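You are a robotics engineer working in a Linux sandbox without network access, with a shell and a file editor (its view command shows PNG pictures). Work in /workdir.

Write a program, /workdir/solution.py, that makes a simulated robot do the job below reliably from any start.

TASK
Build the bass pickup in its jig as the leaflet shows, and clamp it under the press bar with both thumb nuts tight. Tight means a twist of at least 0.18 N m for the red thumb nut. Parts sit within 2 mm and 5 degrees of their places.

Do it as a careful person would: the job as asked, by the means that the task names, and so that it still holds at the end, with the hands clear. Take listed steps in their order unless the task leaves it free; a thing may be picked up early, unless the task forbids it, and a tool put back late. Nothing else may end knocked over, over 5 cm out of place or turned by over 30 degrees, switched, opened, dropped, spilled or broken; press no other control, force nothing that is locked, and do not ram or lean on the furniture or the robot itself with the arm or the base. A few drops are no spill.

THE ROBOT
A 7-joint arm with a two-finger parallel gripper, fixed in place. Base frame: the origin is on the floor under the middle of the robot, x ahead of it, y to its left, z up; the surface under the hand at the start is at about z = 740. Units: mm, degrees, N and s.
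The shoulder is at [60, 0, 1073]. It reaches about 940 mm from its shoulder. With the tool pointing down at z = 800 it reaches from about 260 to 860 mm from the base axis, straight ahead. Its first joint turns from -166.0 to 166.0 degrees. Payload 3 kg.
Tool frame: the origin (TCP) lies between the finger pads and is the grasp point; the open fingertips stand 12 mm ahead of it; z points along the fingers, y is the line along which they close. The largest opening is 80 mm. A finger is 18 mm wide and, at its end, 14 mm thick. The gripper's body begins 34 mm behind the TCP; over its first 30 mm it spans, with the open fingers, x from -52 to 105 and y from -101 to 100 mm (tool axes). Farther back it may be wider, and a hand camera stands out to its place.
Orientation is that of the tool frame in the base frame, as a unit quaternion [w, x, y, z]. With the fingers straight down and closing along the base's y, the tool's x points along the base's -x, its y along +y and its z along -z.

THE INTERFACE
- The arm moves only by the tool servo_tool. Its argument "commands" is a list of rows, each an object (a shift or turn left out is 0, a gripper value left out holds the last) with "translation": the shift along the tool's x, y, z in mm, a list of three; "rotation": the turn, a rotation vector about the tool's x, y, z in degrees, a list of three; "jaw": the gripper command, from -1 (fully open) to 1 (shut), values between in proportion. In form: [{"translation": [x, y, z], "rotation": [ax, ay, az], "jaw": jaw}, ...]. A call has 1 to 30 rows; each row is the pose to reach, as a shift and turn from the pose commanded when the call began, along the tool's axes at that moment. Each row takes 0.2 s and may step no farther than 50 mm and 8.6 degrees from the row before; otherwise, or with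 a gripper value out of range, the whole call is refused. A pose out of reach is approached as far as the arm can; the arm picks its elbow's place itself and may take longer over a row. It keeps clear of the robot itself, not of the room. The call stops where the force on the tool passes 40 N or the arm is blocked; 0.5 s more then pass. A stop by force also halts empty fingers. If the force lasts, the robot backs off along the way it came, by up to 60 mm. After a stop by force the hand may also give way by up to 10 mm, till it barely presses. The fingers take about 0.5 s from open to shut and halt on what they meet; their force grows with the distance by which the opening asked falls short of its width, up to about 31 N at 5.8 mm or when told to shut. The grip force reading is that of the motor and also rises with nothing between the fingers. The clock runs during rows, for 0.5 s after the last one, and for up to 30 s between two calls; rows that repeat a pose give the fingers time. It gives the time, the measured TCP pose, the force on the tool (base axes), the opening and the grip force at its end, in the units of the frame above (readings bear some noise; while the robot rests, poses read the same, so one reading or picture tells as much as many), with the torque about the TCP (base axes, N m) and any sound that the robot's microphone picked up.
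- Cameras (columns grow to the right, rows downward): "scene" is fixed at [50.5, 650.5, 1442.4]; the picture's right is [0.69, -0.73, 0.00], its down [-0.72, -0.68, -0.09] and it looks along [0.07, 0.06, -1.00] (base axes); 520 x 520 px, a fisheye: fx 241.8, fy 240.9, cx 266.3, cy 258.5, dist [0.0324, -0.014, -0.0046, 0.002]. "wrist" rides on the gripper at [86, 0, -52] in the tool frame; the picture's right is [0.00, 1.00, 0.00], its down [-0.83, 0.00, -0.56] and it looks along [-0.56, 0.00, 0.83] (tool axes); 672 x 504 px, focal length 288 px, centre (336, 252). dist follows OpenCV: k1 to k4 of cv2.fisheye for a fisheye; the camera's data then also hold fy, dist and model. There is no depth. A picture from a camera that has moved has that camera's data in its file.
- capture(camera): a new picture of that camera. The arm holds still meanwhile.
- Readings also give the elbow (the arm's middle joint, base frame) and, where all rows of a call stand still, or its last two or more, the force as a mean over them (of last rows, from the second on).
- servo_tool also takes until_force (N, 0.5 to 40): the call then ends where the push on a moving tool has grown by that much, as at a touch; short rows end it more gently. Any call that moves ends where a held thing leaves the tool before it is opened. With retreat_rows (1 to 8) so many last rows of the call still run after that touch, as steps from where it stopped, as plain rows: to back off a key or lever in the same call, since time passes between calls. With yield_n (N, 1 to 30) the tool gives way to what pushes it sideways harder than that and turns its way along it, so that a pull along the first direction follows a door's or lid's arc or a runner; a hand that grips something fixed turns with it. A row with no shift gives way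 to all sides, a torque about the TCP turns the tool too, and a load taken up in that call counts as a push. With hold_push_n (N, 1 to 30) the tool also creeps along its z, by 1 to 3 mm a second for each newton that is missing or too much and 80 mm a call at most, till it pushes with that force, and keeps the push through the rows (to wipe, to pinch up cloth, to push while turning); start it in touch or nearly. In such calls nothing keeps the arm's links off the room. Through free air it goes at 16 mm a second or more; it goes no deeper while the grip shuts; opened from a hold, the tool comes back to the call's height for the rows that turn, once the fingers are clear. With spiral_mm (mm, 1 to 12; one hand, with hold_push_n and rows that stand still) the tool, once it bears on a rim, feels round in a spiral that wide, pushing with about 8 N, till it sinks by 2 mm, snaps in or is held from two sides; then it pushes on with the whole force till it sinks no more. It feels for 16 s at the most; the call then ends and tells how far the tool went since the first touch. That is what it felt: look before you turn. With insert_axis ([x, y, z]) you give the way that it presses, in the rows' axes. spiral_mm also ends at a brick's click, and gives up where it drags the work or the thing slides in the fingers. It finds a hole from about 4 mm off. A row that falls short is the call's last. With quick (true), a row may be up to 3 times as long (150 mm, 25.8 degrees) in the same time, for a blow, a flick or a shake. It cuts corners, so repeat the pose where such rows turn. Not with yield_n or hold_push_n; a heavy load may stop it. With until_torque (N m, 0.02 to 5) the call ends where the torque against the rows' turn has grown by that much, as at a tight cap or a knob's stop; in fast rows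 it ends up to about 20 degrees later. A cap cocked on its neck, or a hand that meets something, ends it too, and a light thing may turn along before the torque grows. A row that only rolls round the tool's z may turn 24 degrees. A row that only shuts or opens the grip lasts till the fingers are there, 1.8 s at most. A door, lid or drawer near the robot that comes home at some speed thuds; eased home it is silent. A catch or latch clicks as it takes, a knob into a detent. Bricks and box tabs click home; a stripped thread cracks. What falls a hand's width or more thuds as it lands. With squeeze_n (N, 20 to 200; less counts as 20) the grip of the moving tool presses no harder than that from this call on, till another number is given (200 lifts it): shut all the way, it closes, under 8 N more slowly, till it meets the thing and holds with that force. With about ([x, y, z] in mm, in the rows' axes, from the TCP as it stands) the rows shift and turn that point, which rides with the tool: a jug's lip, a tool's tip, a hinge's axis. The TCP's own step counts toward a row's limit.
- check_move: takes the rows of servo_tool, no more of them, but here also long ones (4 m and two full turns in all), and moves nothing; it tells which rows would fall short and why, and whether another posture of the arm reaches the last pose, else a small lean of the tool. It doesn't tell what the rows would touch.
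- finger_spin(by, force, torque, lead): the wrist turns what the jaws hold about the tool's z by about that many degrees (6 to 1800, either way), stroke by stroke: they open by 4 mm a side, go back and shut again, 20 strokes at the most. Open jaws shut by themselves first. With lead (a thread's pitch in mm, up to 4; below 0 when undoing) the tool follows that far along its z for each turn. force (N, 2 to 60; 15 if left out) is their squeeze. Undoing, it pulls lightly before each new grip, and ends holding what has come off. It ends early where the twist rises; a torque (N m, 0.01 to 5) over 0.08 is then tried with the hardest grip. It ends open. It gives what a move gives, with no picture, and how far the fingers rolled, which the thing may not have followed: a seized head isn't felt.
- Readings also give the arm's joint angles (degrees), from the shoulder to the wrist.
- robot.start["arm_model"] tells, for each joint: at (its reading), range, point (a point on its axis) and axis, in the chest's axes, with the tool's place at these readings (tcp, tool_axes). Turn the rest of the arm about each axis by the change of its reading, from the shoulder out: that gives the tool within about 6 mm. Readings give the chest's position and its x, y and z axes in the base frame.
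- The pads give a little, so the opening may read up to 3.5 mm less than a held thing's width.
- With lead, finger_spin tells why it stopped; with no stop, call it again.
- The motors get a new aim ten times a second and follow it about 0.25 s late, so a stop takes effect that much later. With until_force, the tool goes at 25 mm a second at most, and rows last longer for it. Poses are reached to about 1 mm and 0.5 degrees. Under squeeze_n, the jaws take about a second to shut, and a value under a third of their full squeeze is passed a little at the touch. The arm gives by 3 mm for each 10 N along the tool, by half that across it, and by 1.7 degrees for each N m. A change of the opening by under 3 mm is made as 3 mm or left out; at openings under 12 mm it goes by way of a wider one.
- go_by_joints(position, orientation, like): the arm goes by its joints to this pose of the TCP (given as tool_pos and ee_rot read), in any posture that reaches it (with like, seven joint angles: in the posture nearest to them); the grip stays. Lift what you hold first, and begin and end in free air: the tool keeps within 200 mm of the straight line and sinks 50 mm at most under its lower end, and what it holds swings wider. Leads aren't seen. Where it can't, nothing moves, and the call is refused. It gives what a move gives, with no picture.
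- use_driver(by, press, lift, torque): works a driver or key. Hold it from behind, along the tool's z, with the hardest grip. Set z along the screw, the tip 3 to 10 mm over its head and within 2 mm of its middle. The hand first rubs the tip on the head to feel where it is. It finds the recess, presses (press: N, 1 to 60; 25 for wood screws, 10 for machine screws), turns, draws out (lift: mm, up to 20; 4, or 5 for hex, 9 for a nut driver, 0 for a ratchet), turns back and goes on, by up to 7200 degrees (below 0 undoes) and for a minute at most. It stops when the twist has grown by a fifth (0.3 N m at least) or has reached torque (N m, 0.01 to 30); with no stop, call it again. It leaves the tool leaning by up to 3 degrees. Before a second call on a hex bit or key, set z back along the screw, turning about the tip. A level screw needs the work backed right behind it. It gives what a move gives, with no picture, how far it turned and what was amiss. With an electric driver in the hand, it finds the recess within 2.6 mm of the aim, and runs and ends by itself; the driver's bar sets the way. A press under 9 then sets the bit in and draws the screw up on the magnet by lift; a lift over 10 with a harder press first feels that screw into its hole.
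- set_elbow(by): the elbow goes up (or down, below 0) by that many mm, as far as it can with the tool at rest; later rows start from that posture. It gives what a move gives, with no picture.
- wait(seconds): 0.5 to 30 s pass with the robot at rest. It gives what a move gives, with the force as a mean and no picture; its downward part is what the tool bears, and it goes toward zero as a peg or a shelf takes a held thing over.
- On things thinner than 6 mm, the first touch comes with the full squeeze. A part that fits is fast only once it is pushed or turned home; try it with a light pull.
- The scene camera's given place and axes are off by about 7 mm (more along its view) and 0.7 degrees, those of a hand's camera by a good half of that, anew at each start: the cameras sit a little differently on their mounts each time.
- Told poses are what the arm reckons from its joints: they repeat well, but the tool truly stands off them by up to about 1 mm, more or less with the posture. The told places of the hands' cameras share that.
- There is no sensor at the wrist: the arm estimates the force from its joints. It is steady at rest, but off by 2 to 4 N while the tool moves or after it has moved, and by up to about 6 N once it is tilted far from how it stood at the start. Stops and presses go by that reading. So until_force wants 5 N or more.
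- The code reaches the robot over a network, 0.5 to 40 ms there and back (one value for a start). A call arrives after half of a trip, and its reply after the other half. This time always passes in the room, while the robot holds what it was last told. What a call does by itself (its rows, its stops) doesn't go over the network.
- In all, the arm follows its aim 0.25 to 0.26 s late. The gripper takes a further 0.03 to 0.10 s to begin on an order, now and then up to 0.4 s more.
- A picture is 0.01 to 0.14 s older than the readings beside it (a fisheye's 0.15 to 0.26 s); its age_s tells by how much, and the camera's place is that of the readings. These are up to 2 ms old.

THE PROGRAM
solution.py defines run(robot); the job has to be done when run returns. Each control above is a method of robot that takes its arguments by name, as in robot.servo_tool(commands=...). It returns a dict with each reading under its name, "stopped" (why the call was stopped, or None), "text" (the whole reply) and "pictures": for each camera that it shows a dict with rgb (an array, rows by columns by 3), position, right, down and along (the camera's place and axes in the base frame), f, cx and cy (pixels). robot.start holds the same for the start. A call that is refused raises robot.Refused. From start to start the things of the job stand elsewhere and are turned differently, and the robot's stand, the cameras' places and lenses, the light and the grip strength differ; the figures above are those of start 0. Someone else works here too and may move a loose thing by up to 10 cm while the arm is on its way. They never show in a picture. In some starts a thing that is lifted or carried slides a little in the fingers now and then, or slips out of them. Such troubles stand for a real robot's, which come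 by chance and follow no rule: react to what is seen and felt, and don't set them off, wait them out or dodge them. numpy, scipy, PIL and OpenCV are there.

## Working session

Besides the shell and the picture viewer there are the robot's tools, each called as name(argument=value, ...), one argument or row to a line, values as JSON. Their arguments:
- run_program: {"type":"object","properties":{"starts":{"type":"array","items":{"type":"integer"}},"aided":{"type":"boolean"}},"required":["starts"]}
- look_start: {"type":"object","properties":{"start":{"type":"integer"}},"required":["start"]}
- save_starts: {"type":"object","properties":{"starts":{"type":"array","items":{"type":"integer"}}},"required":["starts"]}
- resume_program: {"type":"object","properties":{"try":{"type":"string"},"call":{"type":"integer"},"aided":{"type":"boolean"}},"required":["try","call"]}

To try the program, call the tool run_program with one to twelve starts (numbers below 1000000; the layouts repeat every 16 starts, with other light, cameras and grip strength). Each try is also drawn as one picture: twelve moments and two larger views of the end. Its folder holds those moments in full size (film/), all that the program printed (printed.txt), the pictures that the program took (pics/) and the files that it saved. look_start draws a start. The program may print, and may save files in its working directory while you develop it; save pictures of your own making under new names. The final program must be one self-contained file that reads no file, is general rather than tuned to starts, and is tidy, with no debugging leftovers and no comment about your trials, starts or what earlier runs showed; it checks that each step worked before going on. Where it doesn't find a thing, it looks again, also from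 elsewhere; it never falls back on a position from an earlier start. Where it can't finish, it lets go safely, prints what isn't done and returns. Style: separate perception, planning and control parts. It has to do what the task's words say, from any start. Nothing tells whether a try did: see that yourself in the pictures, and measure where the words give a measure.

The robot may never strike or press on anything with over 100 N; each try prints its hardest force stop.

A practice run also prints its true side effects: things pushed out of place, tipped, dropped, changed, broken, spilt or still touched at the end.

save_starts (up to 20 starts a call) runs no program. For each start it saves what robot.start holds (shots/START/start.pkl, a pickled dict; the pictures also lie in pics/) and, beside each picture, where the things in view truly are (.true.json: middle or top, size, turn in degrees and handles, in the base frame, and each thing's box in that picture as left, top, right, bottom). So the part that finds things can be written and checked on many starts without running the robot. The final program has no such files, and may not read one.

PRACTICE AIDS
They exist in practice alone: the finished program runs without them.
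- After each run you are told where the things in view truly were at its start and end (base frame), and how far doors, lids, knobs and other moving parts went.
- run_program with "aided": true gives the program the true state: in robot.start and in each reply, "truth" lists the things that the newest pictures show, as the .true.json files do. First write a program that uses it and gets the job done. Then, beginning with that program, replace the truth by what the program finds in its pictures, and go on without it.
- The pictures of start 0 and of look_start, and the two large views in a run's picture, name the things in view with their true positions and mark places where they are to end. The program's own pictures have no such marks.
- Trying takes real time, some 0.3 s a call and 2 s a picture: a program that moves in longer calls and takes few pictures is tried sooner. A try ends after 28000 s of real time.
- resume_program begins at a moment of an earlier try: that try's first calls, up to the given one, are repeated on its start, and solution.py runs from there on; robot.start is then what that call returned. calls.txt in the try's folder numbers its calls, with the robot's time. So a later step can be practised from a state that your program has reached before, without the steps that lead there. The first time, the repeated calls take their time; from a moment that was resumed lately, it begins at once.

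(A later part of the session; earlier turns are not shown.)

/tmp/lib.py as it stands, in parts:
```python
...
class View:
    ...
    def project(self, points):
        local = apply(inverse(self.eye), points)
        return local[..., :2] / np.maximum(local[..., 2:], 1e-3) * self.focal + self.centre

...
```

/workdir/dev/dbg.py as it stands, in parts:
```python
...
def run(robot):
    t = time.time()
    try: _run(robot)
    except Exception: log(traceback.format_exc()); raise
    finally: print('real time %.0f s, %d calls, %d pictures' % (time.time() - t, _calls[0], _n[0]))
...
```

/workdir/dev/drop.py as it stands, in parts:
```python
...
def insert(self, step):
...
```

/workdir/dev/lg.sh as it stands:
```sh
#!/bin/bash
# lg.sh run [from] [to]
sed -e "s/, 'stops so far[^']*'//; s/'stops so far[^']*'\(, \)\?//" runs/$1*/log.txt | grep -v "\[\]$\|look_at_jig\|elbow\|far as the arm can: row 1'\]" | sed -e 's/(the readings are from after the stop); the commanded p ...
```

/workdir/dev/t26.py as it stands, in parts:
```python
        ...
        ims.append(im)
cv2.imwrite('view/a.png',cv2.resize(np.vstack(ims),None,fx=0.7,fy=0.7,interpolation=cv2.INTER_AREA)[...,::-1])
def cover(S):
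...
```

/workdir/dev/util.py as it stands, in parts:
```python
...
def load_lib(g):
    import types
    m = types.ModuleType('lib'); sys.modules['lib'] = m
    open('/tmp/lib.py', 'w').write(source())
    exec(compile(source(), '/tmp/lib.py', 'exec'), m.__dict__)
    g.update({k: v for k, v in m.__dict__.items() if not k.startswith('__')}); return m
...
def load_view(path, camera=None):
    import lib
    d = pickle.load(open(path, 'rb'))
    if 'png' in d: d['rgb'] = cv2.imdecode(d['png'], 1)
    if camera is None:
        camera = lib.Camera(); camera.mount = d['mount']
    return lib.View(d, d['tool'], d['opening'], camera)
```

run_program(
  starts=[1,2,3,5,6,8,10,11,15,17],
)

```text
start 1: the program ran to its end; ended at 802 s after 516 calls; force stops 0; side effects: none; picture: runs/020_start1/film.png
truly, at the start (base frame, mm): brass baseplate middle [714.0, 432.0, 746.0], turned 144.0 degrees; wound coil middle [458.0, 174.0, 747.0], turned -67.0 degrees; wound coil middle [720.0, 230.0, 747.0], turned 94.0 degrees; rod magnet middle [435.0, 77.0, 749.0], turned -83.0 degrees; rod magnet middle [633.0, -180.0, 749.0], turned -119.0 degrees; rod magnet middle [580.0, 315.0, 749.0], turned -26.0 degrees; rod magnet middle [586.0, -137.0, 749.0], turned -7.0 degrees; rod magnet middle [696.0, -257.0, 749.0], turned 19.0 degrees; rod magnet middle [697.0, -87.0, 749.0], turned 35.0 degrees; rod magnet middle [743.0, -68.0, 749.0], turned 117.0 degrees; rod magnet middle [436.0, -197.0, 749.0], turned -33.0 degrees; pickup cover shell middle [572.0, 530.0, 748.0], turned -131.0 degrees; press bar middle [852.0, -151.0, 746.0], turned -160.0 degrees; red thumb nut middle [494.0, -9.0, 747.0], turned -170.0 degrees; red thumb nut middle [554.0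, 188.0, 747.0], turned -84.0 degrees; magnet holder middle [610.0, -25.0, 748.0], turned -90.0 degrees
truly, at the end (base frame, mm): brass baseplate middle [645.0, 200.0, 762.0], turned 90.0 degrees; wound coil middle [634.0, 200.0, 766.0], turned -90.0 degrees; wound coil middle [656.0, 200.0, 766.0], turned 90.0 degrees; rod magnet middle [634.0, 190.0, 768.0], turned -68.0 degrees; rod magnet middle [656.0, 190.0, 768.0], turned -89.0 degrees; rod magnet middle [656.0, 171.0, 768.0], turned 23.0 degrees; rod magnet middle [634.0, 209.0, 768.0], turned 148.0 degrees; pickup cover shell middle [649.0, 297.0, 774.0], turned -99.0 degrees; press bar middle [852.0, -151.0, 746.0], turned -160.0 degrees; red thumb nut middle [494.0, -9.0, 747.0], turned -170.0 degrees; red thumb nut middle [569.0, 188.0, 747.0], turned -106.0 degrees
Trying again: the baseplate is no longer where it was.
Trying again: practice drop of the baseplate.
Trying again: the baseplate is no longer where it was.
Trying again: the baseplate is no longer where it was.
Trying again: a move fell short (stopped in row 7: the held thing left the tool; the commanded pose is now the measured one).
Trying again: practice drop of the coil.
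Trying again: practice drop of the cover.
Stopped: no cover is to be found. Not done: fit a cover, fit a press bar, fit a thumb nut, fit a thumb nut, tighten a thumb nut, tighten a thumb nut.
real time 848 s, 516 calls, 175 pictures

start 2: the program ran to its end; ended at 1080 s after 703 calls; force stops 0; side effects: none; picture: runs/020_start2/film.png
truly, at the start (base frame, mm): brass baseplate middle [583.0, 414.0, 753.0], turned 154.0 degrees; wound coil middle [734.0, 192.0, 747.0], turned -63.0 degrees; wound coil middle [531.0, 161.0, 747.0], turned 131.0 degrees; rod magnet middle [441.0, -26.0, 749.0], turned -19.0 degrees; rod magnet middle [682.0, 64.0, 749.0], turned -28.0 degrees; rod magnet middle [530.0, 259.0, 749.0], turned -159.0 degrees; rod magnet middle [578.0, 280.0, 749.0], turned 143.0 degrees; rod magnet middle [383.0, 17.0, 749.0], turned -82.0 degrees; rod magnet middle [601.0, 85.0, 749.0], turned 20.0 degrees; rod magnet middle [493.0, -69.0, 749.0], turned 33.0 degrees; pickup cover shell middle [710.0, 498.0, 748.0], turned 109.0 degrees; press bar middle [891.0, -81.0, 746.0], turned -163.0 degrees; red thumb nut middle [619.0, -221.0, 747.0], turned -34.0 degrees; red thumb nut middle [704.0, -103.0, 747.0], turned 26.0 degrees; plate rest middle [626.0, 415.0, 745.0], turned -103.0 degrees
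truly, at the end (base frame, mm): 
Trying again: the coil is not seen in its place.
Trying again: practice drop of the magnet.
Trying again: practice drop of the magnet.
Trying again: a move fell short (stopped in row 9: the held thing left the tool; the commanded pose is now the measured one).
Trying again: practice drop of the magnet.
Trying again: the magnet is no longer where it was.
Trying again: the magnet is no longer where it was.
Trying again: practice drop of the magnet.
Trying again: practice drop of the cover.
Stopped: no cover is to be found. Not done: fit a cover, fit a press bar, fit a thumb nut, fit a thumb nut, tighten a thumb nut, tighten a thumb nut.
real time 1038 s, 703 calls, 227 pictures

start 3: the program ran to its end; ended at 463 s after 275 calls; force stops 0; side effects: none; picture: runs/020_start3/film.png
truly, at the start (base frame, mm): brass baseplate middle [457.0, 257.0, 746.0], turned -97.0 degrees; wound coil middle [712.0, 493.0, 747.0], turned -90.0 degrees; rod magnet middle [905.0, 88.0, 749.0], turned -153.0 degrees; rod magnet middle [751.0, 394.0, 749.0], turned 77.0 degrees; rod magnet middle [724.0, 292.0, 749.0], turned 79.0 degrees; rod magnet middle [492.0, 175.0, 749.0], turned -50.0 degrees; rod magnet middle [599.0, 189.0, 749.0], turned -31.0 degrees; rod magnet middle [788.0, 42.0, 749.0], turned -4.0 degrees; rod magnet middle [773.0, 281.0, 749.0], turned 111.0 degrees; rod magnet middle [592.0, 417.0, 749.0], turned 165.0 degrees; pickup cover shell middle [567.0, 636.0, 748.0], turned 155.0 degrees; press bar middle [718.0, 65.0, 746.0], turned -104.0 degrees; red thumb nut middle [648.0, -89.0, 747.0], turned 119.0 degrees; red thumb nut middle [475.0, 77.0, 747.0], turned 46.0 degrees; magnet holder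 middle [610.0, 75.0, 748.0], turned -90.0 degrees
truly, at the end (base frame, mm): brass baseplate middle [645.0, 300.0, 762.0], turned -90.0 degrees; wound coil middle [634.0, 300.0, 766.0], turned -90.0 degrees; rod magnet middle [905.0, 88.0, 749.0], turned -153.0 degrees; rod magnet middle [751.0, 394.0, 749.0], turned 77.0 degrees; rod magnet middle [724.0, 292.0, 749.0], turned 79.0 degrees; rod magnet middle [599.0, 189.0, 749.0], turned -31.0 degrees; rod magnet middle [788.0, 42.0, 749.0], turned -4.0 degrees; rod magnet middle [773.0, 281.0, 749.0], turned 111.0 degrees; rod magnet middle [592.0, 417.0, 749.0], turned 165.0 degrees; pickup cover shell middle [567.0, 636.0, 748.0], turned 155.0 degrees; press bar middle [718.0, 65.0, 746.0], turned -104.0 degrees; red thumb nut middle [648.0, -89.0, 747.0], turned 119.0 degrees; red thumb nut middle [475.0, 77.0, 747.0], turned 46.0 degrees
Trying again: a move fell short (stopped in row 4: the held thing left the tool; the commanded pose is now the measured one).
Trying again: practice drop of the baseplate.
Trying again: a move fell short (stopped in row 4: the held thing left the tool; the commanded pose is now the measured one).
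Stopped: no coil is to be found. Not done: fit a coil, fit a magnet, fit a magnet, fit a magnet, fit a magnet, fit a magnet, fit a magnet, fit a magnet, fit a magnet, fit a cover, fit a press bar, fit a thumb nut, fit a thumb nut, tighten a thumb nut, tighten a thumb nut.
real time 542 s, 275 calls, 100 pictures

start 5: the program ran to its end; ended at 634 s after 405 calls; force stops 0; side effects: none; picture: runs/020_start5/film.png
truly, at the start (base frame, mm): brass baseplate middle [437.0, 684.0, 746.0], turned -18.0 degrees; wound coil middle [437.0, 379.0, 747.0], turned -41.0 degrees; wound coil middle [333.0, 480.0, 747.0], turned -16.0 degrees; rod magnet middle [540.0, 572.0, 749.0], turned -74.0 degrees; rod magnet middle [686.0, 488.0, 749.0], turned -16.0 degrees; rod magnet middle [717.0, 522.0, 749.0], turned 19.0 degrees; rod magnet middle [521.0, 426.0, 749.0], turned -37.0 degrees; rod magnet middle [589.0, 580.0, 749.0], turned -3.0 degrees; rod magnet middle [819.0, 78.0, 749.0], turned -24.0 degrees; rod magnet middle [736.0, 406.0, 749.0], turned 18.0 degrees; rod magnet middle [731.0, 132.0, 749.0], turned -127.0 degrees; pickup cover shell middle [233.0, 692.0, 748.0], turned -162.0 degrees; press bar middle [493.0, 210.0, 746.0], turned 145.0 degrees; red thumb nut middle [867.0, 216.0, 747.0], turned -125.0 degrees; red thumb nut middle [788.0, 316.0, 747.0], turned -32.0 degrees
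truly, at the end (base frame, mm): brass baseplate middle [598.0, 456.0, 762.0], turned -45.0 degrees; wound coil middle [590.0, 449.0, 766.0], turned -45.0 degrees; wound coil middle [606.0, 464.0, 766.0], turned -45.0 degrees; rod magnet middle [597.0, 442.0, 768.0], turned -59.0 degrees; rod magnet middle [631.0, 496.0, 745.0], turned -1.0 degrees; rod magnet middle [717.0, 522.0, 749.0], turned 19.0 degrees; rod magnet middle [610.0, 428.0, 768.0], turned 23.0 degrees; rod magnet middle [529.0, 502.0, 761.0], turned -42.0 degrees; rod magnet middle [626.0, 443.0, 768.0], turned 36.0 degrees; rod magnet middle [584.0, 455.0, 768.0], turned 33.0 degrees; rod magnet middle [570.0, 469.0, 768.0], turned -67.0 degrees; pickup cover shell middle [233.0, 692.0, 748.0], turned -162.0 degrees; press bar middle [493.0, 210.0, 746.0], turned 145.0 degrees; pickup leaflet middle [765.0, 668.0, 873.0], turned -48.0 degrees; plate rest middle [414.0, 555.0, 745.0], turned -45.0 degrees; magnet holder middle [732.0, 272.0, 748.0], turned -45.0 degrees
Trying again: practice drop of the coil.
Trying again: practice drop of the magnet.
Trying again: the magnet is not seen in the fingers.
Trying again: practice drop of the magnet.
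Trying again: the magnet is no longer where it was.
Trying again: the magnet is no longer where it was.
Trying again: the magnet is no longer where it was.
Trying again: the magnet is no longer where it was.
Trying again: the magnet is no longer where it was.
Trying again: the magnet is no longer where it was.
Trying again: the magnet is no longer where it was.
Stopped: the magnet is no longer where it was. Not done: fit a magnet, fit a magnet, fit a magnet, fit a cover, fit a press bar, fit a thumb nut, fit a thumb nut, tighten a thumb nut, tighten a thumb nut.
real time 686 s, 405 calls, 143 pictures

start 6: the program ran to its end; ended at 1858 s after 1231 calls; force stops 0; side effects: none; picture: runs/020_start6/film.png
truly, at the start (base frame, mm): brass baseplate middle [509.0, 302.0, 746.0], turned -169.0 degrees; wound coil middle [553.0, 393.0, 747.0], turned 143.0 degrees; wound coil middle [798.0, 405.0, 747.0], turned 68.0 degrees; rod magnet middle [660.0, -9.0, 749.0], turned 86.0 degrees; rod magnet middle [730.0, -86.0, 749.0], turned 82.0 degrees; rod magnet middle [787.0, 200.0, 749.0], turned -29.0 degrees; rod magnet middle [797.0, 106.0, 749.0], turned -124.0 degrees; rod magnet middle [614.0, 288.0, 749.0], turned -129.0 degrees; rod magnet middle [793.0, 274.0, 749.0], turned 168.0 degrees; rod magnet middle [794.0, 331.0, 749.0], turned 164.0 degrees; rod magnet middle [598.0, 85.0, 749.0], turned 124.0 degrees; press bar middle [530.0, 115.0, 746.0], turned -62.0 degrees; red thumb nut middle [753.0, -34.0, 747.0], turned -11.0 degrees; red thumb nut middle [788.0, 50.0, 747.0], turned 69.0 degrees; magnet holder middle [660.0, 125.0, 748.0], turned -90.0 degrees
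truly, at the end (base frame, mm): brass baseplate middle [695.0, 350.0, 762.0], turned 90.0 degrees; pickup cover shell middle [695.0, 350.0, 767.0], turned -90.0 degrees; press bar middle [695.0, 350.0, 784.0], turned -90.0 degrees; red thumb nut middle [695.0, 282.0, 798.0], turned -14.0 degrees; red thumb nut middle [695.0, 418.0, 798.0], turned 89.0 degrees; magnet holder middle [660.0, 125.0, 748.0], turned -90.0 degrees; pickup leaflet middle [956.0, 303.0, 873.0], turned -96.0 degrees; plate rest middle [635.0, 550.0, 745.0], turned -90.0 degrees
Trying again: practice drop of the coil.
Trying again: practice drop of the magnet.
Trying again: the magnet is no longer where it was.
Trying again: practice drop of the cover.
Trying again: practice drop of the press bar.
Trying again: practice drop of the thumb nut.
A thumb nut is tight at about 0.20 N m.
A thumb nut is tight at about 0.18 N m.
The pickup is built and clamped.
real time 1996 s, 1231 calls, 194 pictures

start 8: the program ran to its end; ended at 2060 s after 1088 calls; force stops 0; side effects: none; picture: runs/020_start8/film.png
truly, at the start (base frame, mm): brass baseplate middle [492.0, 286.0, 746.0], turned 14.0 degrees; wound coil middle [744.0, 399.0, 747.0], turned 98.0 degrees; wound coil middle [512.0, 464.0, 747.0], turned 152.0 degrees; rod magnet middle [526.0, 135.0, 749.0], turned 28.0 degrees; rod magnet middle [723.0, 251.0, 749.0], turned 98.0 degrees; rod magnet middle [517.0, -49.0, 749.0], turned 178.0 degrees; rod magnet middle [678.0, -34.0, 749.0], turned 158.0 degrees; rod magnet middle [603.0, -16.0, 749.0], turned -65.0 degrees; rod magnet middle [511.0, 19.0, 749.0], turned 110.0 degrees; rod magnet middle [725.0, 189.0, 749.0], turned 41.0 degrees; pickup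 cover shell middle [466.0, 564.0, 748.0], turned 31.0 degrees; press bar middle [790.0, -79.0, 746.0], turned 87.0 degrees; red thumb nut middle [584.0, 235.0, 747.0], turned 124.0 degrees; red thumb nut middle [475.0, 113.0, 747.0], turned -9.0 degrees; magnet holder middle [610.0, 125.0, 748.0], turned -90.0 degrees
truly, at the end (base frame, mm): brass baseplate middle [645.0, 350.0, 762.0], turned 90.0 degrees; pickup cover shell middle [646.0, 349.0, 767.0], turned -90.0 degrees; press bar middle [645.0, 350.0, 784.0], turned 90.0 degrees; red thumb nut middle [645.0, 418.0, 798.0], turned -2.0 degrees; red thumb nut middle [645.0, 282.0, 798.0], turned -43.0 degrees; magnet holder middle [610.0, 125.0, 748.0], turned -90.0 degrees; pickup leaflet middle [898.0, 418.0, 873.0], turned -85.0 degrees; plate rest middle [585.0, 550.0, 745.0], turned -90.0 degrees
Trying again: practice drop of the baseplate.
Trying again: practice drop of the coil.
Trying again: practice drop of the coil.
Trying again: practice drop of the magnet.
Trying again: practice drop of the magnet.
Trying again: practice drop of the magnet.
Trying again: there is no good hold of the magnet.
Trying again: the magnet is out of reach.
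Trying again: the magnet is out of reach.
Trying again: the magnet is out of reach.
Trying again: the magnet is no longer where it was.
Trying again: the magnet is no longer where it was.
Trying again: practice drop of the magnet.
Trying again: practice drop of the cover.
Trying again: practice drop of the press bar.
A thumb nut is tight at about 0.56 N m.
A thumb nut is tight at about 0.33 N m.
The pickup is built and clamped.
real time 1912 s, 1088 calls, 332 pictures

start 10: the program ran to its end; ended at 1550 s after 821 calls; force stops 0; side effects: none; picture: runs/020_start10/film.png
truly, at the start (base frame, mm): brass baseplate middle [714.0, 426.0, 746.0], turned -30.0 degrees; wound coil middle [697.0, 304.0, 747.0], turned -173.0 degrees; wound coil middle [732.0, 234.0, 747.0], turned -38.0 degrees; rod magnet middle [741.0, -103.0, 749.0], turned 27.0 degrees; rod magnet middle [633.0, -243.0, 749.0], turned 23.0 degrees; rod magnet middle [559.0, 138.0, 749.0], turned -42.0 degrees; rod magnet middle [674.0, -44.0, 749.0], turned 55.0 degrees; rod magnet middle [830.0, -164.0, 749.0], turned 77.0 degrees; rod magnet middle [472.0, 178.0, 749.0], turned -48.0 degrees; rod magnet middle [544.0, 24.0, 749.0], turned 139.0 degrees; rod magnet middle [406.0, -103.0, 749.0], turned 67.0 degrees; pickup cover shell middle [569.0, 434.0, 748.0], turned -143.0 degrees; press bar middle [810.0, -241.0, 746.0], turned -9.0 degrees; red thumb nut middle [446.0, -282.0, 747.0], turned 177.0 degrees; red thumb nut middle [750.0, 10.0, 747.0], turned -13.0 degrees; magnet holder middle [610.0, -125.0, 748.0], turned -90.0 degrees
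truly, at the end (base frame, mm): brass baseplate middle [645.0, 100.0, 762.0], turned -90.0 degrees; pickup cover shell middle [645.0, 100.0, 767.0], turned -90.0 degrees; press bar middle [645.0, 100.0, 784.0], turned 90.0 degrees; red thumb nut middle [645.0, 32.0, 798.0], turned -154.0 degrees; red thumb nut middle [645.0, 168.0, 798.0], turned 39.0 degrees; magnet holder middle [610.0, -125.0, 748.0], turned -90.0 degrees; pickup leaflet middle [887.0, 84.0, 873.0], turned -91.0 degrees; plate rest middle [585.0, 300.0, 745.0], turned -90.0 degrees
Trying again: practice drop of the baseplate.
Trying again: practice drop of the coil.
Trying again: practice drop of the magnet.
Trying again: practice drop of the magnet.
Trying again: practice drop of the magnet.
Trying again: there is no clear way for the hand.
Trying again: there is no clear way for the hand.
Trying again: there is no clear way for the hand.
Trying again: the magnet is no longer where it was.
Trying again: practice drop of the thumb nut.
A thumb nut is tight at about 0.41 N m.
A thumb nut is tight at about 0.45 N m.
The pickup is built and clamped.
real time 1475 s, 821 calls, 236 pictures

start 11: the program ran to its end; ended at 1231 s after 645 calls; force stops 0; side effects: none; picture: runs/020_start11/film.png
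truly, at the start (base frame, mm): brass baseplate middle [763.0, 479.0, 746.0], turned -60.0 degrees; wound coil middle [733.0, 246.0, 747.0], turned -36.0 degrees; wound coil middle [615.0, 504.0, 747.0], turned 87.0 degrees; rod magnet middle [814.0, -208.0, 749.0], turned 163.0 degrees; rod magnet middle [680.0, -186.0, 749.0], turned -65.0 degrees; rod magnet middle [541.0, -16.0, 749.0], turned 38.0 degrees; rod magnet middle [615.0, -125.0, 749.0], turned 64.0 degrees; rod magnet middle [747.0, 0.0, 749.0], turned -67.0 degrees; rod magnet middle [697.0, 109.0, 749.0], turned 111.0 degrees; rod magnet middle [466.0, -102.0, 749.0], turned 98.0 degrees; rod magnet middle [733.0, 124.0, 749.0], turned 37.0 degrees; pickup cover shell middle [525.0, 229.0, 748.0], turned 124.0 degrees; press bar middle [701.0, 5.0, 746.0], turned -92.0 degrees; red thumb nut middle [442.0, 174.0, 747.0], turned 8.0 degrees; red thumb nut middle [426.0, -24.0, 747.0], turned 143.0 degrees; magnet holder middle [610.0, -25.0, 748.0], turned -90.0 degrees
truly, at the end (base frame, mm): brass baseplate middle [645.0, 200.0, 762.0], turned -90.0 degrees; pickup cover shell middle [645.0, 200.0, 767.0], turned 90.0 degrees; press bar middle [645.0, 200.0, 784.0], turned -90.0 degrees; red thumb nut middle [645.0, 268.0, 798.0], turned -16.0 degrees; red thumb nut middle [645.0, 132.0, 798.0], turned 155.0 degrees; magnet holder middle [610.0, -25.0, 748.0], turned -90.0 degrees; pickup leaflet middle [895.0, 140.0, 873.0], turned -89.0 degrees; plate rest middle [585.0, 400.0, 745.0], turned -90.0 degrees
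Trying again: practice drop of the coil.
Trying again: practice drop of the magnet.
Trying again: practice drop of the magnet.
Trying again: a move fell short (stopped in row 6: the held thing left the tool; the commanded pose is now the measured one).
Trying again: practice drop of the magnet.
Trying again: practice drop of the magnet.
Trying again: practice drop of the cover.
A thumb nut is tight at about 0.30 N m.
A thumb nut is tight at about 0.44 N m.
The pickup is built and clamped.
real time 1193 s, 645 calls, 180 pictures

start 15: the program ran to its end; ended at 1113 s after 676 calls; force stops 0; side effects: none; picture: runs/020_start15/film.png
truly, at the start (base frame, mm): brass baseplate middle [500.0, 82.0, 746.0], turned -37.0 degrees; wound coil middle [491.0, 240.0, 747.0], turned 93.0 degrees; wound coil middle [678.0, 427.0, 747.0], turned -67.0 degrees; rod magnet middle [715.0, 277.0, 749.0], turned -130.0 degrees; rod magnet middle [722.0, -194.0, 749.0], turned -17.0 degrees; rod magnet middle [637.0, -143.0, 749.0], turned -160.0 degrees; rod magnet middle [552.0, -230.0, 749.0], turned 125.0 degrees; rod magnet middle [588.0, 310.0, 749.0], turned -134.0 degrees; rod magnet middle [733.0, -114.0, 749.0], turned 21.0 degrees; rod magnet middle [797.0, 255.0, 749.0], turned -14.0 degrees; rod magnet middle [708.0, 33.0, 749.0], turned -129.0 degrees; pickup cover shell middle [470.0, 484.0, 748.0], turned -147.0 degrees; press bar middle [832.0, -116.0, 746.0], turned -93.0 degrees; red thumb nut middle [708.0, 87.0, 747.0], turned 46.0 degrees; red thumb nut middle [756.0, -74.0, 747.0], turned 41.0 degrees; magnet holder middle [610.0, -25.0, 748.0], turned -90.0 degrees
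truly, at the end (base frame, mm): brass baseplate middle [645.0, 200.0, 762.0], turned -90.0 degrees; wound coil middle [634.0, 200.0, 766.0], turned 90.0 degrees; wound coil middle [657.0, 200.0, 766.0], turned -90.0 degrees; rod magnet middle [657.0, 209.0, 768.0], turned 15.0 degrees; rod magnet middle [634.0, 209.0, 768.0], turned 54.0 degrees; rod magnet middle [666.0, 132.0, 761.0], turned -180.0 degrees; pickup cover shell middle [470.0, 484.0, 748.0], turned -147.0 degrees; press bar middle [832.0, -116.0, 746.0], turned -93.0 degrees; red thumb nut middle [701.0, -60.0, 747.0], turned 47.0 degrees; red thumb nut middle [756.0, -74.0, 747.0], turned 41.0 degrees
Trying again: practice drop of the coil.
Trying again: practice drop of the magnet.
Trying again: practice drop of the magnet.
Trying again: practice drop of the magnet.
Trying again: practice drop of the magnet.
Trying again: practice drop of the magnet.
Trying again: a move fell short (stopped in row 14: the held thing left the tool; the commanded pose is now the measured one).
Trying again: the magnet is no longer where it was.
Trying again: the magnet is out of reach.
Stopped: no magnet is to be found. Not done: fit a magnet, fit a cover, fit a press bar, fit a thumb nut, fit a thumb nut, tighten a thumb nut, tighten a thumb nut.
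real time 1102 s, 676 calls, 220 pictures

start 17: the program ran to its end; ended at 1868 s after 1081 calls; force stops 0; side effects: none; picture: runs/020_start17/film.png
truly, at the start (base frame, mm): brass baseplate middle [714.0, 432.0, 746.0], turned 144.0 degrees; wound coil middle [458.0, 174.0, 747.0], turned -67.0 degrees; wound coil middle [720.0, 230.0, 747.0], turned 94.0 degrees; rod magnet middle [435.0, 77.0, 749.0], turned -83.0 degrees; rod magnet middle [633.0, -180.0, 749.0], turned -119.0 degrees; rod magnet middle [586.0, -137.0, 749.0], turned -7.0 degrees; rod magnet middle [696.0, -257.0, 749.0], turned 19.0 degrees; rod magnet middle [697.0, -87.0, 749.0], turned 35.0 degrees; rod magnet middle [743.0, -68.0, 749.0], turned 117.0 degrees; rod magnet middle [436.0, -197.0, 749.0], turned -33.0 degrees; pickup cover shell middle [572.0, 530.0, 748.0], turned -131.0 degrees; press bar middle [852.0, -151.0, 746.0], turned -160.0 degrees; red thumb nut middle [494.0, -9.0, 747.0], turned -170.0 degrees; red thumb nut middle [554.0, 188.0, 747.0], turned -84.0 degrees; magnet holder middle [610.0, -25.0, 748.0], turned -90.0 degrees
truly, at the end (base frame, mm): brass baseplate middle [645.0, 200.0, 762.0], turned 90.0 degrees; pickup cover shell middle [645.0, 201.0, 767.0], turned -90.0 degrees; press bar middle [646.0, 200.0, 784.0], turned -90.0 degrees; red thumb nut middle [645.0, 132.0, 798.0], turned -128.0 degrees; red thumb nut middle [645.0, 268.0, 798.0], turned -114.0 degrees; magnet holder middle [610.0, -25.0, 748.0], turned -90.0 degrees; pickup leaflet middle [928.0, 252.0, 873.0], turned -89.0 degrees; plate rest middle [585.0, 400.0, 745.0], turned -90.0 degrees
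Trying again: practice drop of the coil.
Trying again: practice drop of the coil.
Trying again: practice drop of the magnet.
Trying again: the magnet is no longer where it was.
Trying again: practice drop of the magnet.
Trying again: practice drop of the magnet.
Trying again: practice drop of the magnet.
Trying again: the magnet is out of reach.
Trying again: the magnet is no longer where it was.
Trying again: practice drop of the cover.
Trying again: practice drop of the thumb nut.
A thumb nut is tight at about 0.28 N m.
A thumb nut is tight at about 0.49 N m.
The pickup is built and clamped.
real time 1815 s, 1081 calls, 292 pictures
```

```bash
cd /workdir; cat > dev/dl.sh <<'EOF'
#!/bin/bash
# dl.sh run: drops and what followed
W=400 ./dev/lg.sh $1 | grep "DROP\|STRAY\|FORCED\|^!!\|^update\|left the tool\|^search" | grep -v "^!!.*\(practice\|fell short\)\|new: \[\] gone: \[\]" | sed "s/F \[.*left the tool.*/SLIP/; s/ -> \[2\]//; s/magnet/m/g; s/Setback//; s/\.[0-9]//g; s/  */ /g; s/gone: \[\]//; s/'//g" | tail -n +2 | cut -c1-${W:-200}
EOF
chmod +x dev/dl.sh; for r in 3 1 2; do echo == $r; ./dev/dl.sh 020_start$r/ | head -32; done
```

```text
== 3
== 1
== 2sed: can't read runs/020_start3/*/log.txt: No such file or directory
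sed: can't read runs/020_start1/*/log.txt: No such file or directory
sed: can't read runs/020_start2/*/log.txt: No such file or directory
```

```bash
cd /workdir; sed -i 's#runs/\$1\*/log.txt#runs/$1/log.txt#' dev/lg.sh; for r in 3 1 2; do echo == $r; ./dev/dl.sh 020_start$r | head -32; done
```

```text
== 3
DROP baseplate [596 292 781] jig frame [-7 48 25]
* t240 [487 476 806] SLIP
STRAY coil [52, 53, 54, 55] None 3s
search_bench(coil) #189
!! Stuck(no coil is to be found)
== 1
DROP baseplate [645 199 827] jig frame [ 0 -0 70]
STRAY baseplate [39, 40, 41, 42] baseplate@[686. 251 758. ]/y48/t4 3s
!! (the baseplate is no longer where it was)
!! (the baseplate is no longer where it was)
STRAY baseplate [53, 54, 55, 56] baseplate@[695 212 754]/y8/t16 3s
* t312 [713. 212 781] SLIP
DROP coil [589 195 796] jig frame [-3 55 39]
update [79, 82] new: [thumb nut@[569 187 740]/y0/t0, coil@[523 192 740]/y105/t0] gone: [thumb nut@[553 187 740]/y0/t0]
DROP cover [646 241 833] jig frame [42 -1. 76]
STRAY cover [136, 137, 138, 139] None 4s
search_bench(cover) #430
!! Stuck(no cover is to be found)
== 2
DROP m [605 231 808] jig frame [31 38 52]
DROP m [582 228 798] jig frame [28 61 42]
* t349 [674 169 808] SLIP
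DROP m [637 156 837] jig frame [-43 6 81]
update [107, 110] new: [m@[724 312. 744]/y3/t90] gone: [m@[715 328 744]/y-60/t90]
FORCED 90 [1 0. 8] lean 0
update [113, 116] new: [m@[564 311 744]/y109/t90] gone: [m@[555 328 744]/y-60/t90]
!! (the m is no longer where it was)
update [126, 129] new: [m@[529 244 744]/y77/t90, m@[557 248. 744]/y46/t90] gone: [m@[510 248 744]/y-68/t90]
update [133, 136] new: [m@[523 290 744]/y-165/t90, m@[510 248. 744]/y-105/t90] gone: [m@[529 246 744]/y59/t90, m@[515 308 744]/y-60/t90]
!! (the m is no longer where it was)
DROP m [586 247 808] jig frame [47 57 52. ]
DROP cover [661 241 833] jig frame [ 41 -17 77. ]
STRAY cover [188, 189, 190, 191] None 4s
search_bench(cover) #620
!! Stuck(no cover is to be found)
```

```bash
cd /workdir; cat > dev/at.py <<'EOF'
"""at.py run:view:x,y,z[:half] ... -> view/a.png, crops round a 3D point"""
import sys; sys.path.insert(0,'dev')
from util import *; m=load_lib(globals())
ims=[]
for a in sys.argv[1:]:
    run,ns,p,*h=a.split(':'); p=np.array(list(map(float,p.split(',')))); h=int(h[0]) if h else 80
    for n in ns.split(','):
        v=load_view(f'runs/{run}/v_{int(n):03d}.pkl'); c=np.clip(v.project(p),[h,h],[672-h,504-h]).astype(int)
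        im=cv2.resize((255*(v.image[c[1]-h:c[1]+h,c[0]-h:c[0]+h]/255)**0.8).astype(np.uint8),(250,250),interpolation=cv2.INTER_CUBIC)
        cv2.putText(im,f'{run[-7:]} {n}',(2,12),0,0.45,(255,255,0),1,cv2.LINE_AA); ims.append(im)
while len(ims)%4: ims.append(0*ims[0])
cv2.imwrite('view/a.png',np.vstack([np.hstack(ims[i:i+4]) for i in range(0,len(ims),4)])[...,::-1])
EOF
python3 dev/at.py 020_start3:52,53,54,55:487,476,745:130 020_start1:136,138:649,290,770:100 020_start2:188,190:661,270,770:100 020_start1:39,41,53,55:690,235,760:110
```

```text
(no output)
```

View /workdir/view/a.png

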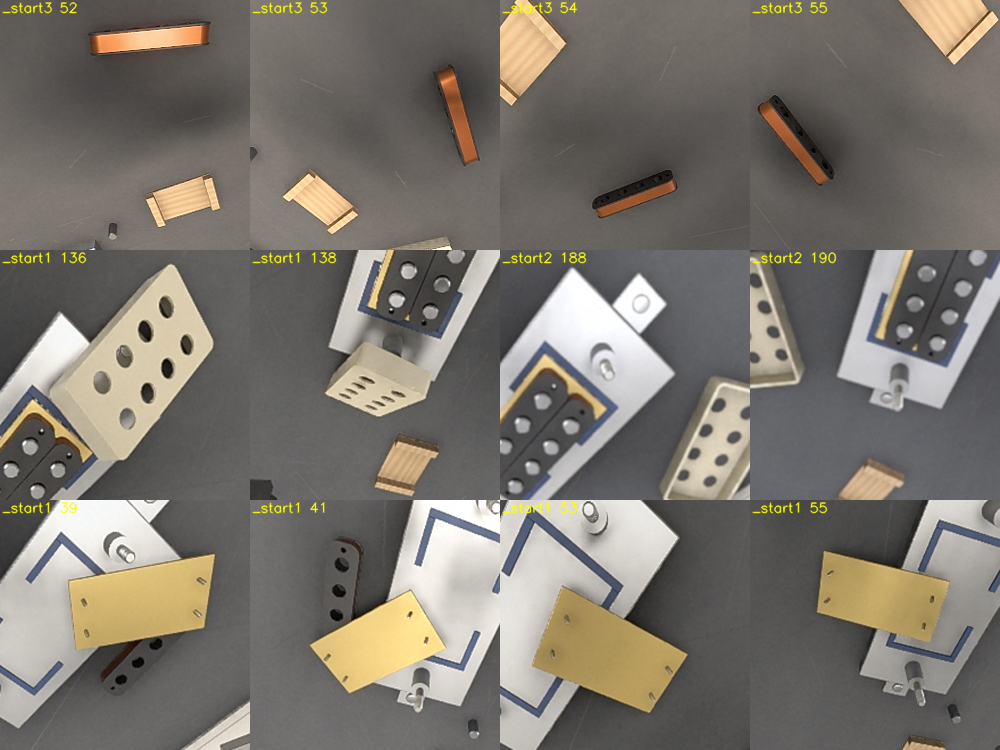

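```bash
cd /workdir; for r in 5 15; do echo == $r; ./dev/dl.sh 020_start$r | head -32; done; W=150 ./dev/lg.sh 020_start5 | grep -A7 "not seen in the fingers" -B8 | head -20;  W=150 ./dev/lg.sh 020_start5 | grep -B3 "no longer" | head -12
```

```text
== 5
DROP m [632 461 807] jig frame [-20 -28 51]
!! (the m is not seen in the fingers)
DROP m [560 487 837] jig frame [48 4 81]
STRAY m [80, 81, 82, 83] m@[507 484 754]/y27/t90 5s
!! (the m is no longer where it was)
update [99, 102] new: [m@[634 486 744]/y133/t90] gone: [m@[507 484 754]/y27/t90]
STRAY m [99, 100, 101, 102] m@[788 521 773]/y-57/t94 6s
!! (the m is no longer where it was)
!! (the m is no longer where it was)
!! (the m is no longer where it was)
!! (the m is no longer where it was)
!! (the m is no longer where it was)
!! (the m is no longer where it was)
!! (the m is no longer where it was)
== 15
DROP m [672 216 808] jig frame [ 16 -27 52. ]
STRAY m [51, 52, 53, 54] m@[683 232 756. ]/y-0/t1 5s
DROP m [621 231 808] jig frame [31. 23 52. ]
DROP m [646 189 837] jig frame [-10 -1 81]
STRAY m [76, 77, 78, 79] m@[600 211 759]/y1/t89 6s
DROP m [641 205 838] jig frame [ 5 3 81]
update [89, 92] new: [] gone: [m@[600 211 759]/y1/t89]
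STRAY m [89, 90, 91, 92] m@[653 158 779]/y-86/t95 6s
DROP m [675 131 837] jig frame [-68 -30 81]
STRAY m [106, 107, 108, 109] m@[605 270 754. ]/y-107/t93 5s
* t567 [541 263 782] SLIP
update [119, 122] new: [m@[568. 247 744]/y57/t90] gone: [m@[605 270 754. ]/y-107/t93]
STRAY m [119, 120, 121, 122] m@[621 211 757]/y-5/t94 6s
FORCED 30 [-0 -0. 9] lean 10
update [126, 129] new: [m@[564. 238 744]/y-94/t90] gone: [m@[621 211 757]/y-5/t94, m@[555 248 744]/y-60/t90]
FORCED 45 [ 6. -0. 8] lean 0
update [132, 135] new: [m@[561 242 744]/y-92/t90] gone: [m@[555 248 744]/y-60/t90]
update [139, 142] new: [m@[544 211 744]/y52/t90] gone: [m@[535 228 744]/y-60/t90]
!! (the m is no longer where it was)
STRAY m [161, 162, 163, 164] m@[655 188 760]/y-0/t2 5s
update [177, 180] new: [] gone: [m@[655 188 760]/y-0/t2]
!! (the m is out of reach)
STRAY m [181, 182, 183, 184] None 5s
search_bench(m) #591
!! Stuck(no m is to be found)
recover() #157
look_around([614.4 451.6 808.2]) #159 -> [2]
fit(magnet) #167
take(magnet@[589.4 579.7 739.7]/y0/t0, G[ 0. -0. 23.] y120 t0 o24) #167
fit refit v60 magnet q0.61 s1.00 [-0.5  0.3  0.   0.   0.  -0. ]
lower(16.2, 2.0) #170 -> -0.18
fit refit v61 magnet q0.56 s1.00 [ 0.1  0.4  0.1 -0.   0.  -0. ]
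fit fit_hold v62 magnet q0.29 s0.61 [-0.2  0.  -0.  -0.1 -0.1  0. ]
!! Setback('the magnet is not seen in the fingers')
recover() #175
set_down() #176
lower(11.0) #177
* t273 [500.6 580.7 762.7] F [-0.3  0.   0.9] o 8.6 ["stopped in row 12: touch"] -> 2.8
look_around([588.9 580.3 791.5]) #180 -> [2]
fit(magnet) #188
take(magnet@[540.8 571.2 739.6]/y0/t0, G[ 0. -0. 23.] y120 t0 o24) #188
fit(magnet) #287
take(magnet@[634.4 486.3 744.6]/y138/t90, G[-8.  -2.5 11.2] y-90 t90 o28) #287
lower(26.0, 2.0) #290 -> 0.09
!! Setback('the magnet is no longer where it was')
--
STRAY magnet [99, 100, 101, 102] magnet@[788.8 521.7 773.7]/y-57/t94 6s
take(magnet@[634.3 486.6 744.6]/y133/t90, G[-8.  -2.5 11.2] y-90 t90 o28) #304
lower(25.8, 2.0) #307 -> -0.16
!! Setback('the magnet is no longer where it was')
--
fit(magnet) #319
take(magnet@[634.3 486.5 744.6]/y119/t90, G[-8.  -2.5 11.2] y-90 t90 o28) #319
```

```bash
cd /workdir; for r in 8 10 17; do echo == $r; W=170 ./dev/dl.sh 020_start$r | head -42; done
```

```text
== 8
DROP coil [608. 378 795] jig frame [28 35 39]
DROP coil [634 354 805] jig frame [ 4 9 49]
STRAY coil [61, 62, 63, 64] None 3s
search_bench(coil) #183
update [66, 82] new: [coil@[483 344 739]/y72/t0] gone: [m@[496 370 739]/y0/t0]
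DROP m [550 170 807] jig frame [-180 94. 52]
STRAY m [104, 105, 106, 107] m@[616 333 775]/y25/t90 6s
DROP m [648 120 837] jig frame [-229 -4 81]
STRAY m [122, 123, 124, 125] m@[639 79 756]/y0/t2 6s
DROP m [694. 80 837] jig frame [-270 -49 81]
FORCED 20 [-4 -0. 8] lean 0
FORCED 30 [3 0. 9] lean 20
update [159, 162] new: [m@[721 33 744]/y-142/t90] gone: [m@[715 31 744]/y60/t90]
!! (there is no good hold of the m)
update [227, 230] new: [] gone: [m@[616 333 775]/y25/t90]
!! (the m is out of reach)
STRAY m [231, 232, 233, 234] m@[620 339 756. ]/y-8/t97 6s
update [236, 239] new: [] gone: [m@[620 339 756. ]/y-8/t97]
!! (the m is out of reach)
STRAY m [240, 241, 242, 243] m@[621 360 756]/y-8/t95 7s
update [245, 248] new: [] gone: [m@[621 360 756]/y-8/t95]
!! (the m is out of reach)
STRAY m [249, 250, 251, 252] m@[687. 338 764]/y-7/t92 7s
!! (the m is no longer where it was)
STRAY m [255, 256, 257, 258] m@[601 348 768]/y1/t89 6s
!! (the m is no longer where it was)
DROP m [632 379 807] jig frame [29 11 51]
DROP cover [545 489 833] jig frame [139 98 77]
DROP press bar [682 296 820] jig frame [-54 -38 64]
== 10
DROP coil [665 139. 835] jig frame [ 39 -20 79]
DROP m [581 47 808] jig frame [-52. 64 52]
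DROP m [693 32 807] jig frame [-67 -48 51]
DROP m [656 71 837] jig frame [-27 -11 81]
update [137, 140] new: [m@[557 104 744]/y134/t90] gone: [m@[564 111 744]/y120/t90]
FORCED 120 [-3. 0. 8] lean 0
FORCED 20 [2. 0. 9] lean 10
update [156, 159] new: [m@[547 117 744]/y-171/t90] gone: [m@[544 111 744]/y120/t90]
!! (there is no clear way for the hand)
!! (there is no clear way for the hand)
!! (there is no clear way for the hand)
!! (the m is no longer where it was)
DROP thumb nut [662 126 821] jig frame [ 26 -17. 65]
== 17
DROP coil [523 186 794] jig frame [-13 121 37]
DROP m [607 255 808] jig frame [55 37 51]
STRAY m [75, 76, 77, 78] m@[669 188 761]/y-178/t90 8s
!! (the m is no longer where it was)
STRAY m [81, 82, 83, 84] m@[596 294 744]/y46/t90 5s
DROP m [634. 210. 838] jig frame [10. 10 82. ]
STRAY m [99, 100, 101, 102] m@[651 173 772]/y0/t2 6s
DROP m [603 -96 838] jig frame [-296 41 81]
DROP m [670 4 838] jig frame [-195 -26. 81]
STRAY m [126, 127, 128, 129] m@[576 43 744]/y-0/t1 5s
FORCED 90 [-9. 0. 9] lean 0
update [143, 146] new: [m@[525 292 744]/y123/t90] gone: [m@[515 308 744]/y-60/t90]
FORCED 30 [-2 0. 9] lean 10
update [149, 152] new: [m@[532 288 744]/y96/t90] gone: [m@[524 291 744]/y120/t90]
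update [174, 177] new: [] gone: [m@[576 43 744]/y-0/t1]
!! (the m is out of reach)
STRAY m [178, 179, 180, 181] None 6s
search_bench(m) #546
!! (the m is no longer where it was)
DROP cover [645 242 833] jig frame [42 -1. 76]
STRAY cover [251, 252, 253, 254] cover@[644 258. 785. ]/y81/t15 4s
DROP thumb nut [594. 289 832. ] jig frame [89 50 75]
```

```bash
cd /workdir; W=150 ./dev/lg.sh 020_start5 | grep -n "fit refit\|take(\|lower" | tail -32 | head -12; python3 dev/at.py 020_start5:99,100,101,102:632,491,744:50 020_start5:97,98,103,104:632,491,744:70 020_start5:80,81,82,83:529,502,761:60
```

```text
129:fit refit v78 magnet q0.59 s1.00 [-0. -0. -0. -0.  0.  0.]
139:take(magnet@[731.  131.5 739.6]/y0/t0, G[-0. -0. 23.] y75 t0 o24) #241
140:fit refit v85 magnet q0.64 s1.00 [ 0.1  0.4  0.  -0.  -0.   0. ]
141:lower(16.9, 2.0) #245 -> -0.44
142:fit refit v86 magnet q0.58 s1.00 [ 0.5  0.5  0.1  0.  -0.  -0. ]
150:lower(12.0) #256
153:lower(9.5) #257
158:lower(12.4) #260
161:lower(8.8) #261
166:lower(13.0) #266 -> -0.31
172:take(magnet@[818.7  77.8 739.7]/y0/t0, G[-0. -0. 23.] y75 t0 o24) #270
173:fit refit v92 magnet q0.58 s1.00 [ 0.5  1.3  0.  -0.  -0.   0. ]
```

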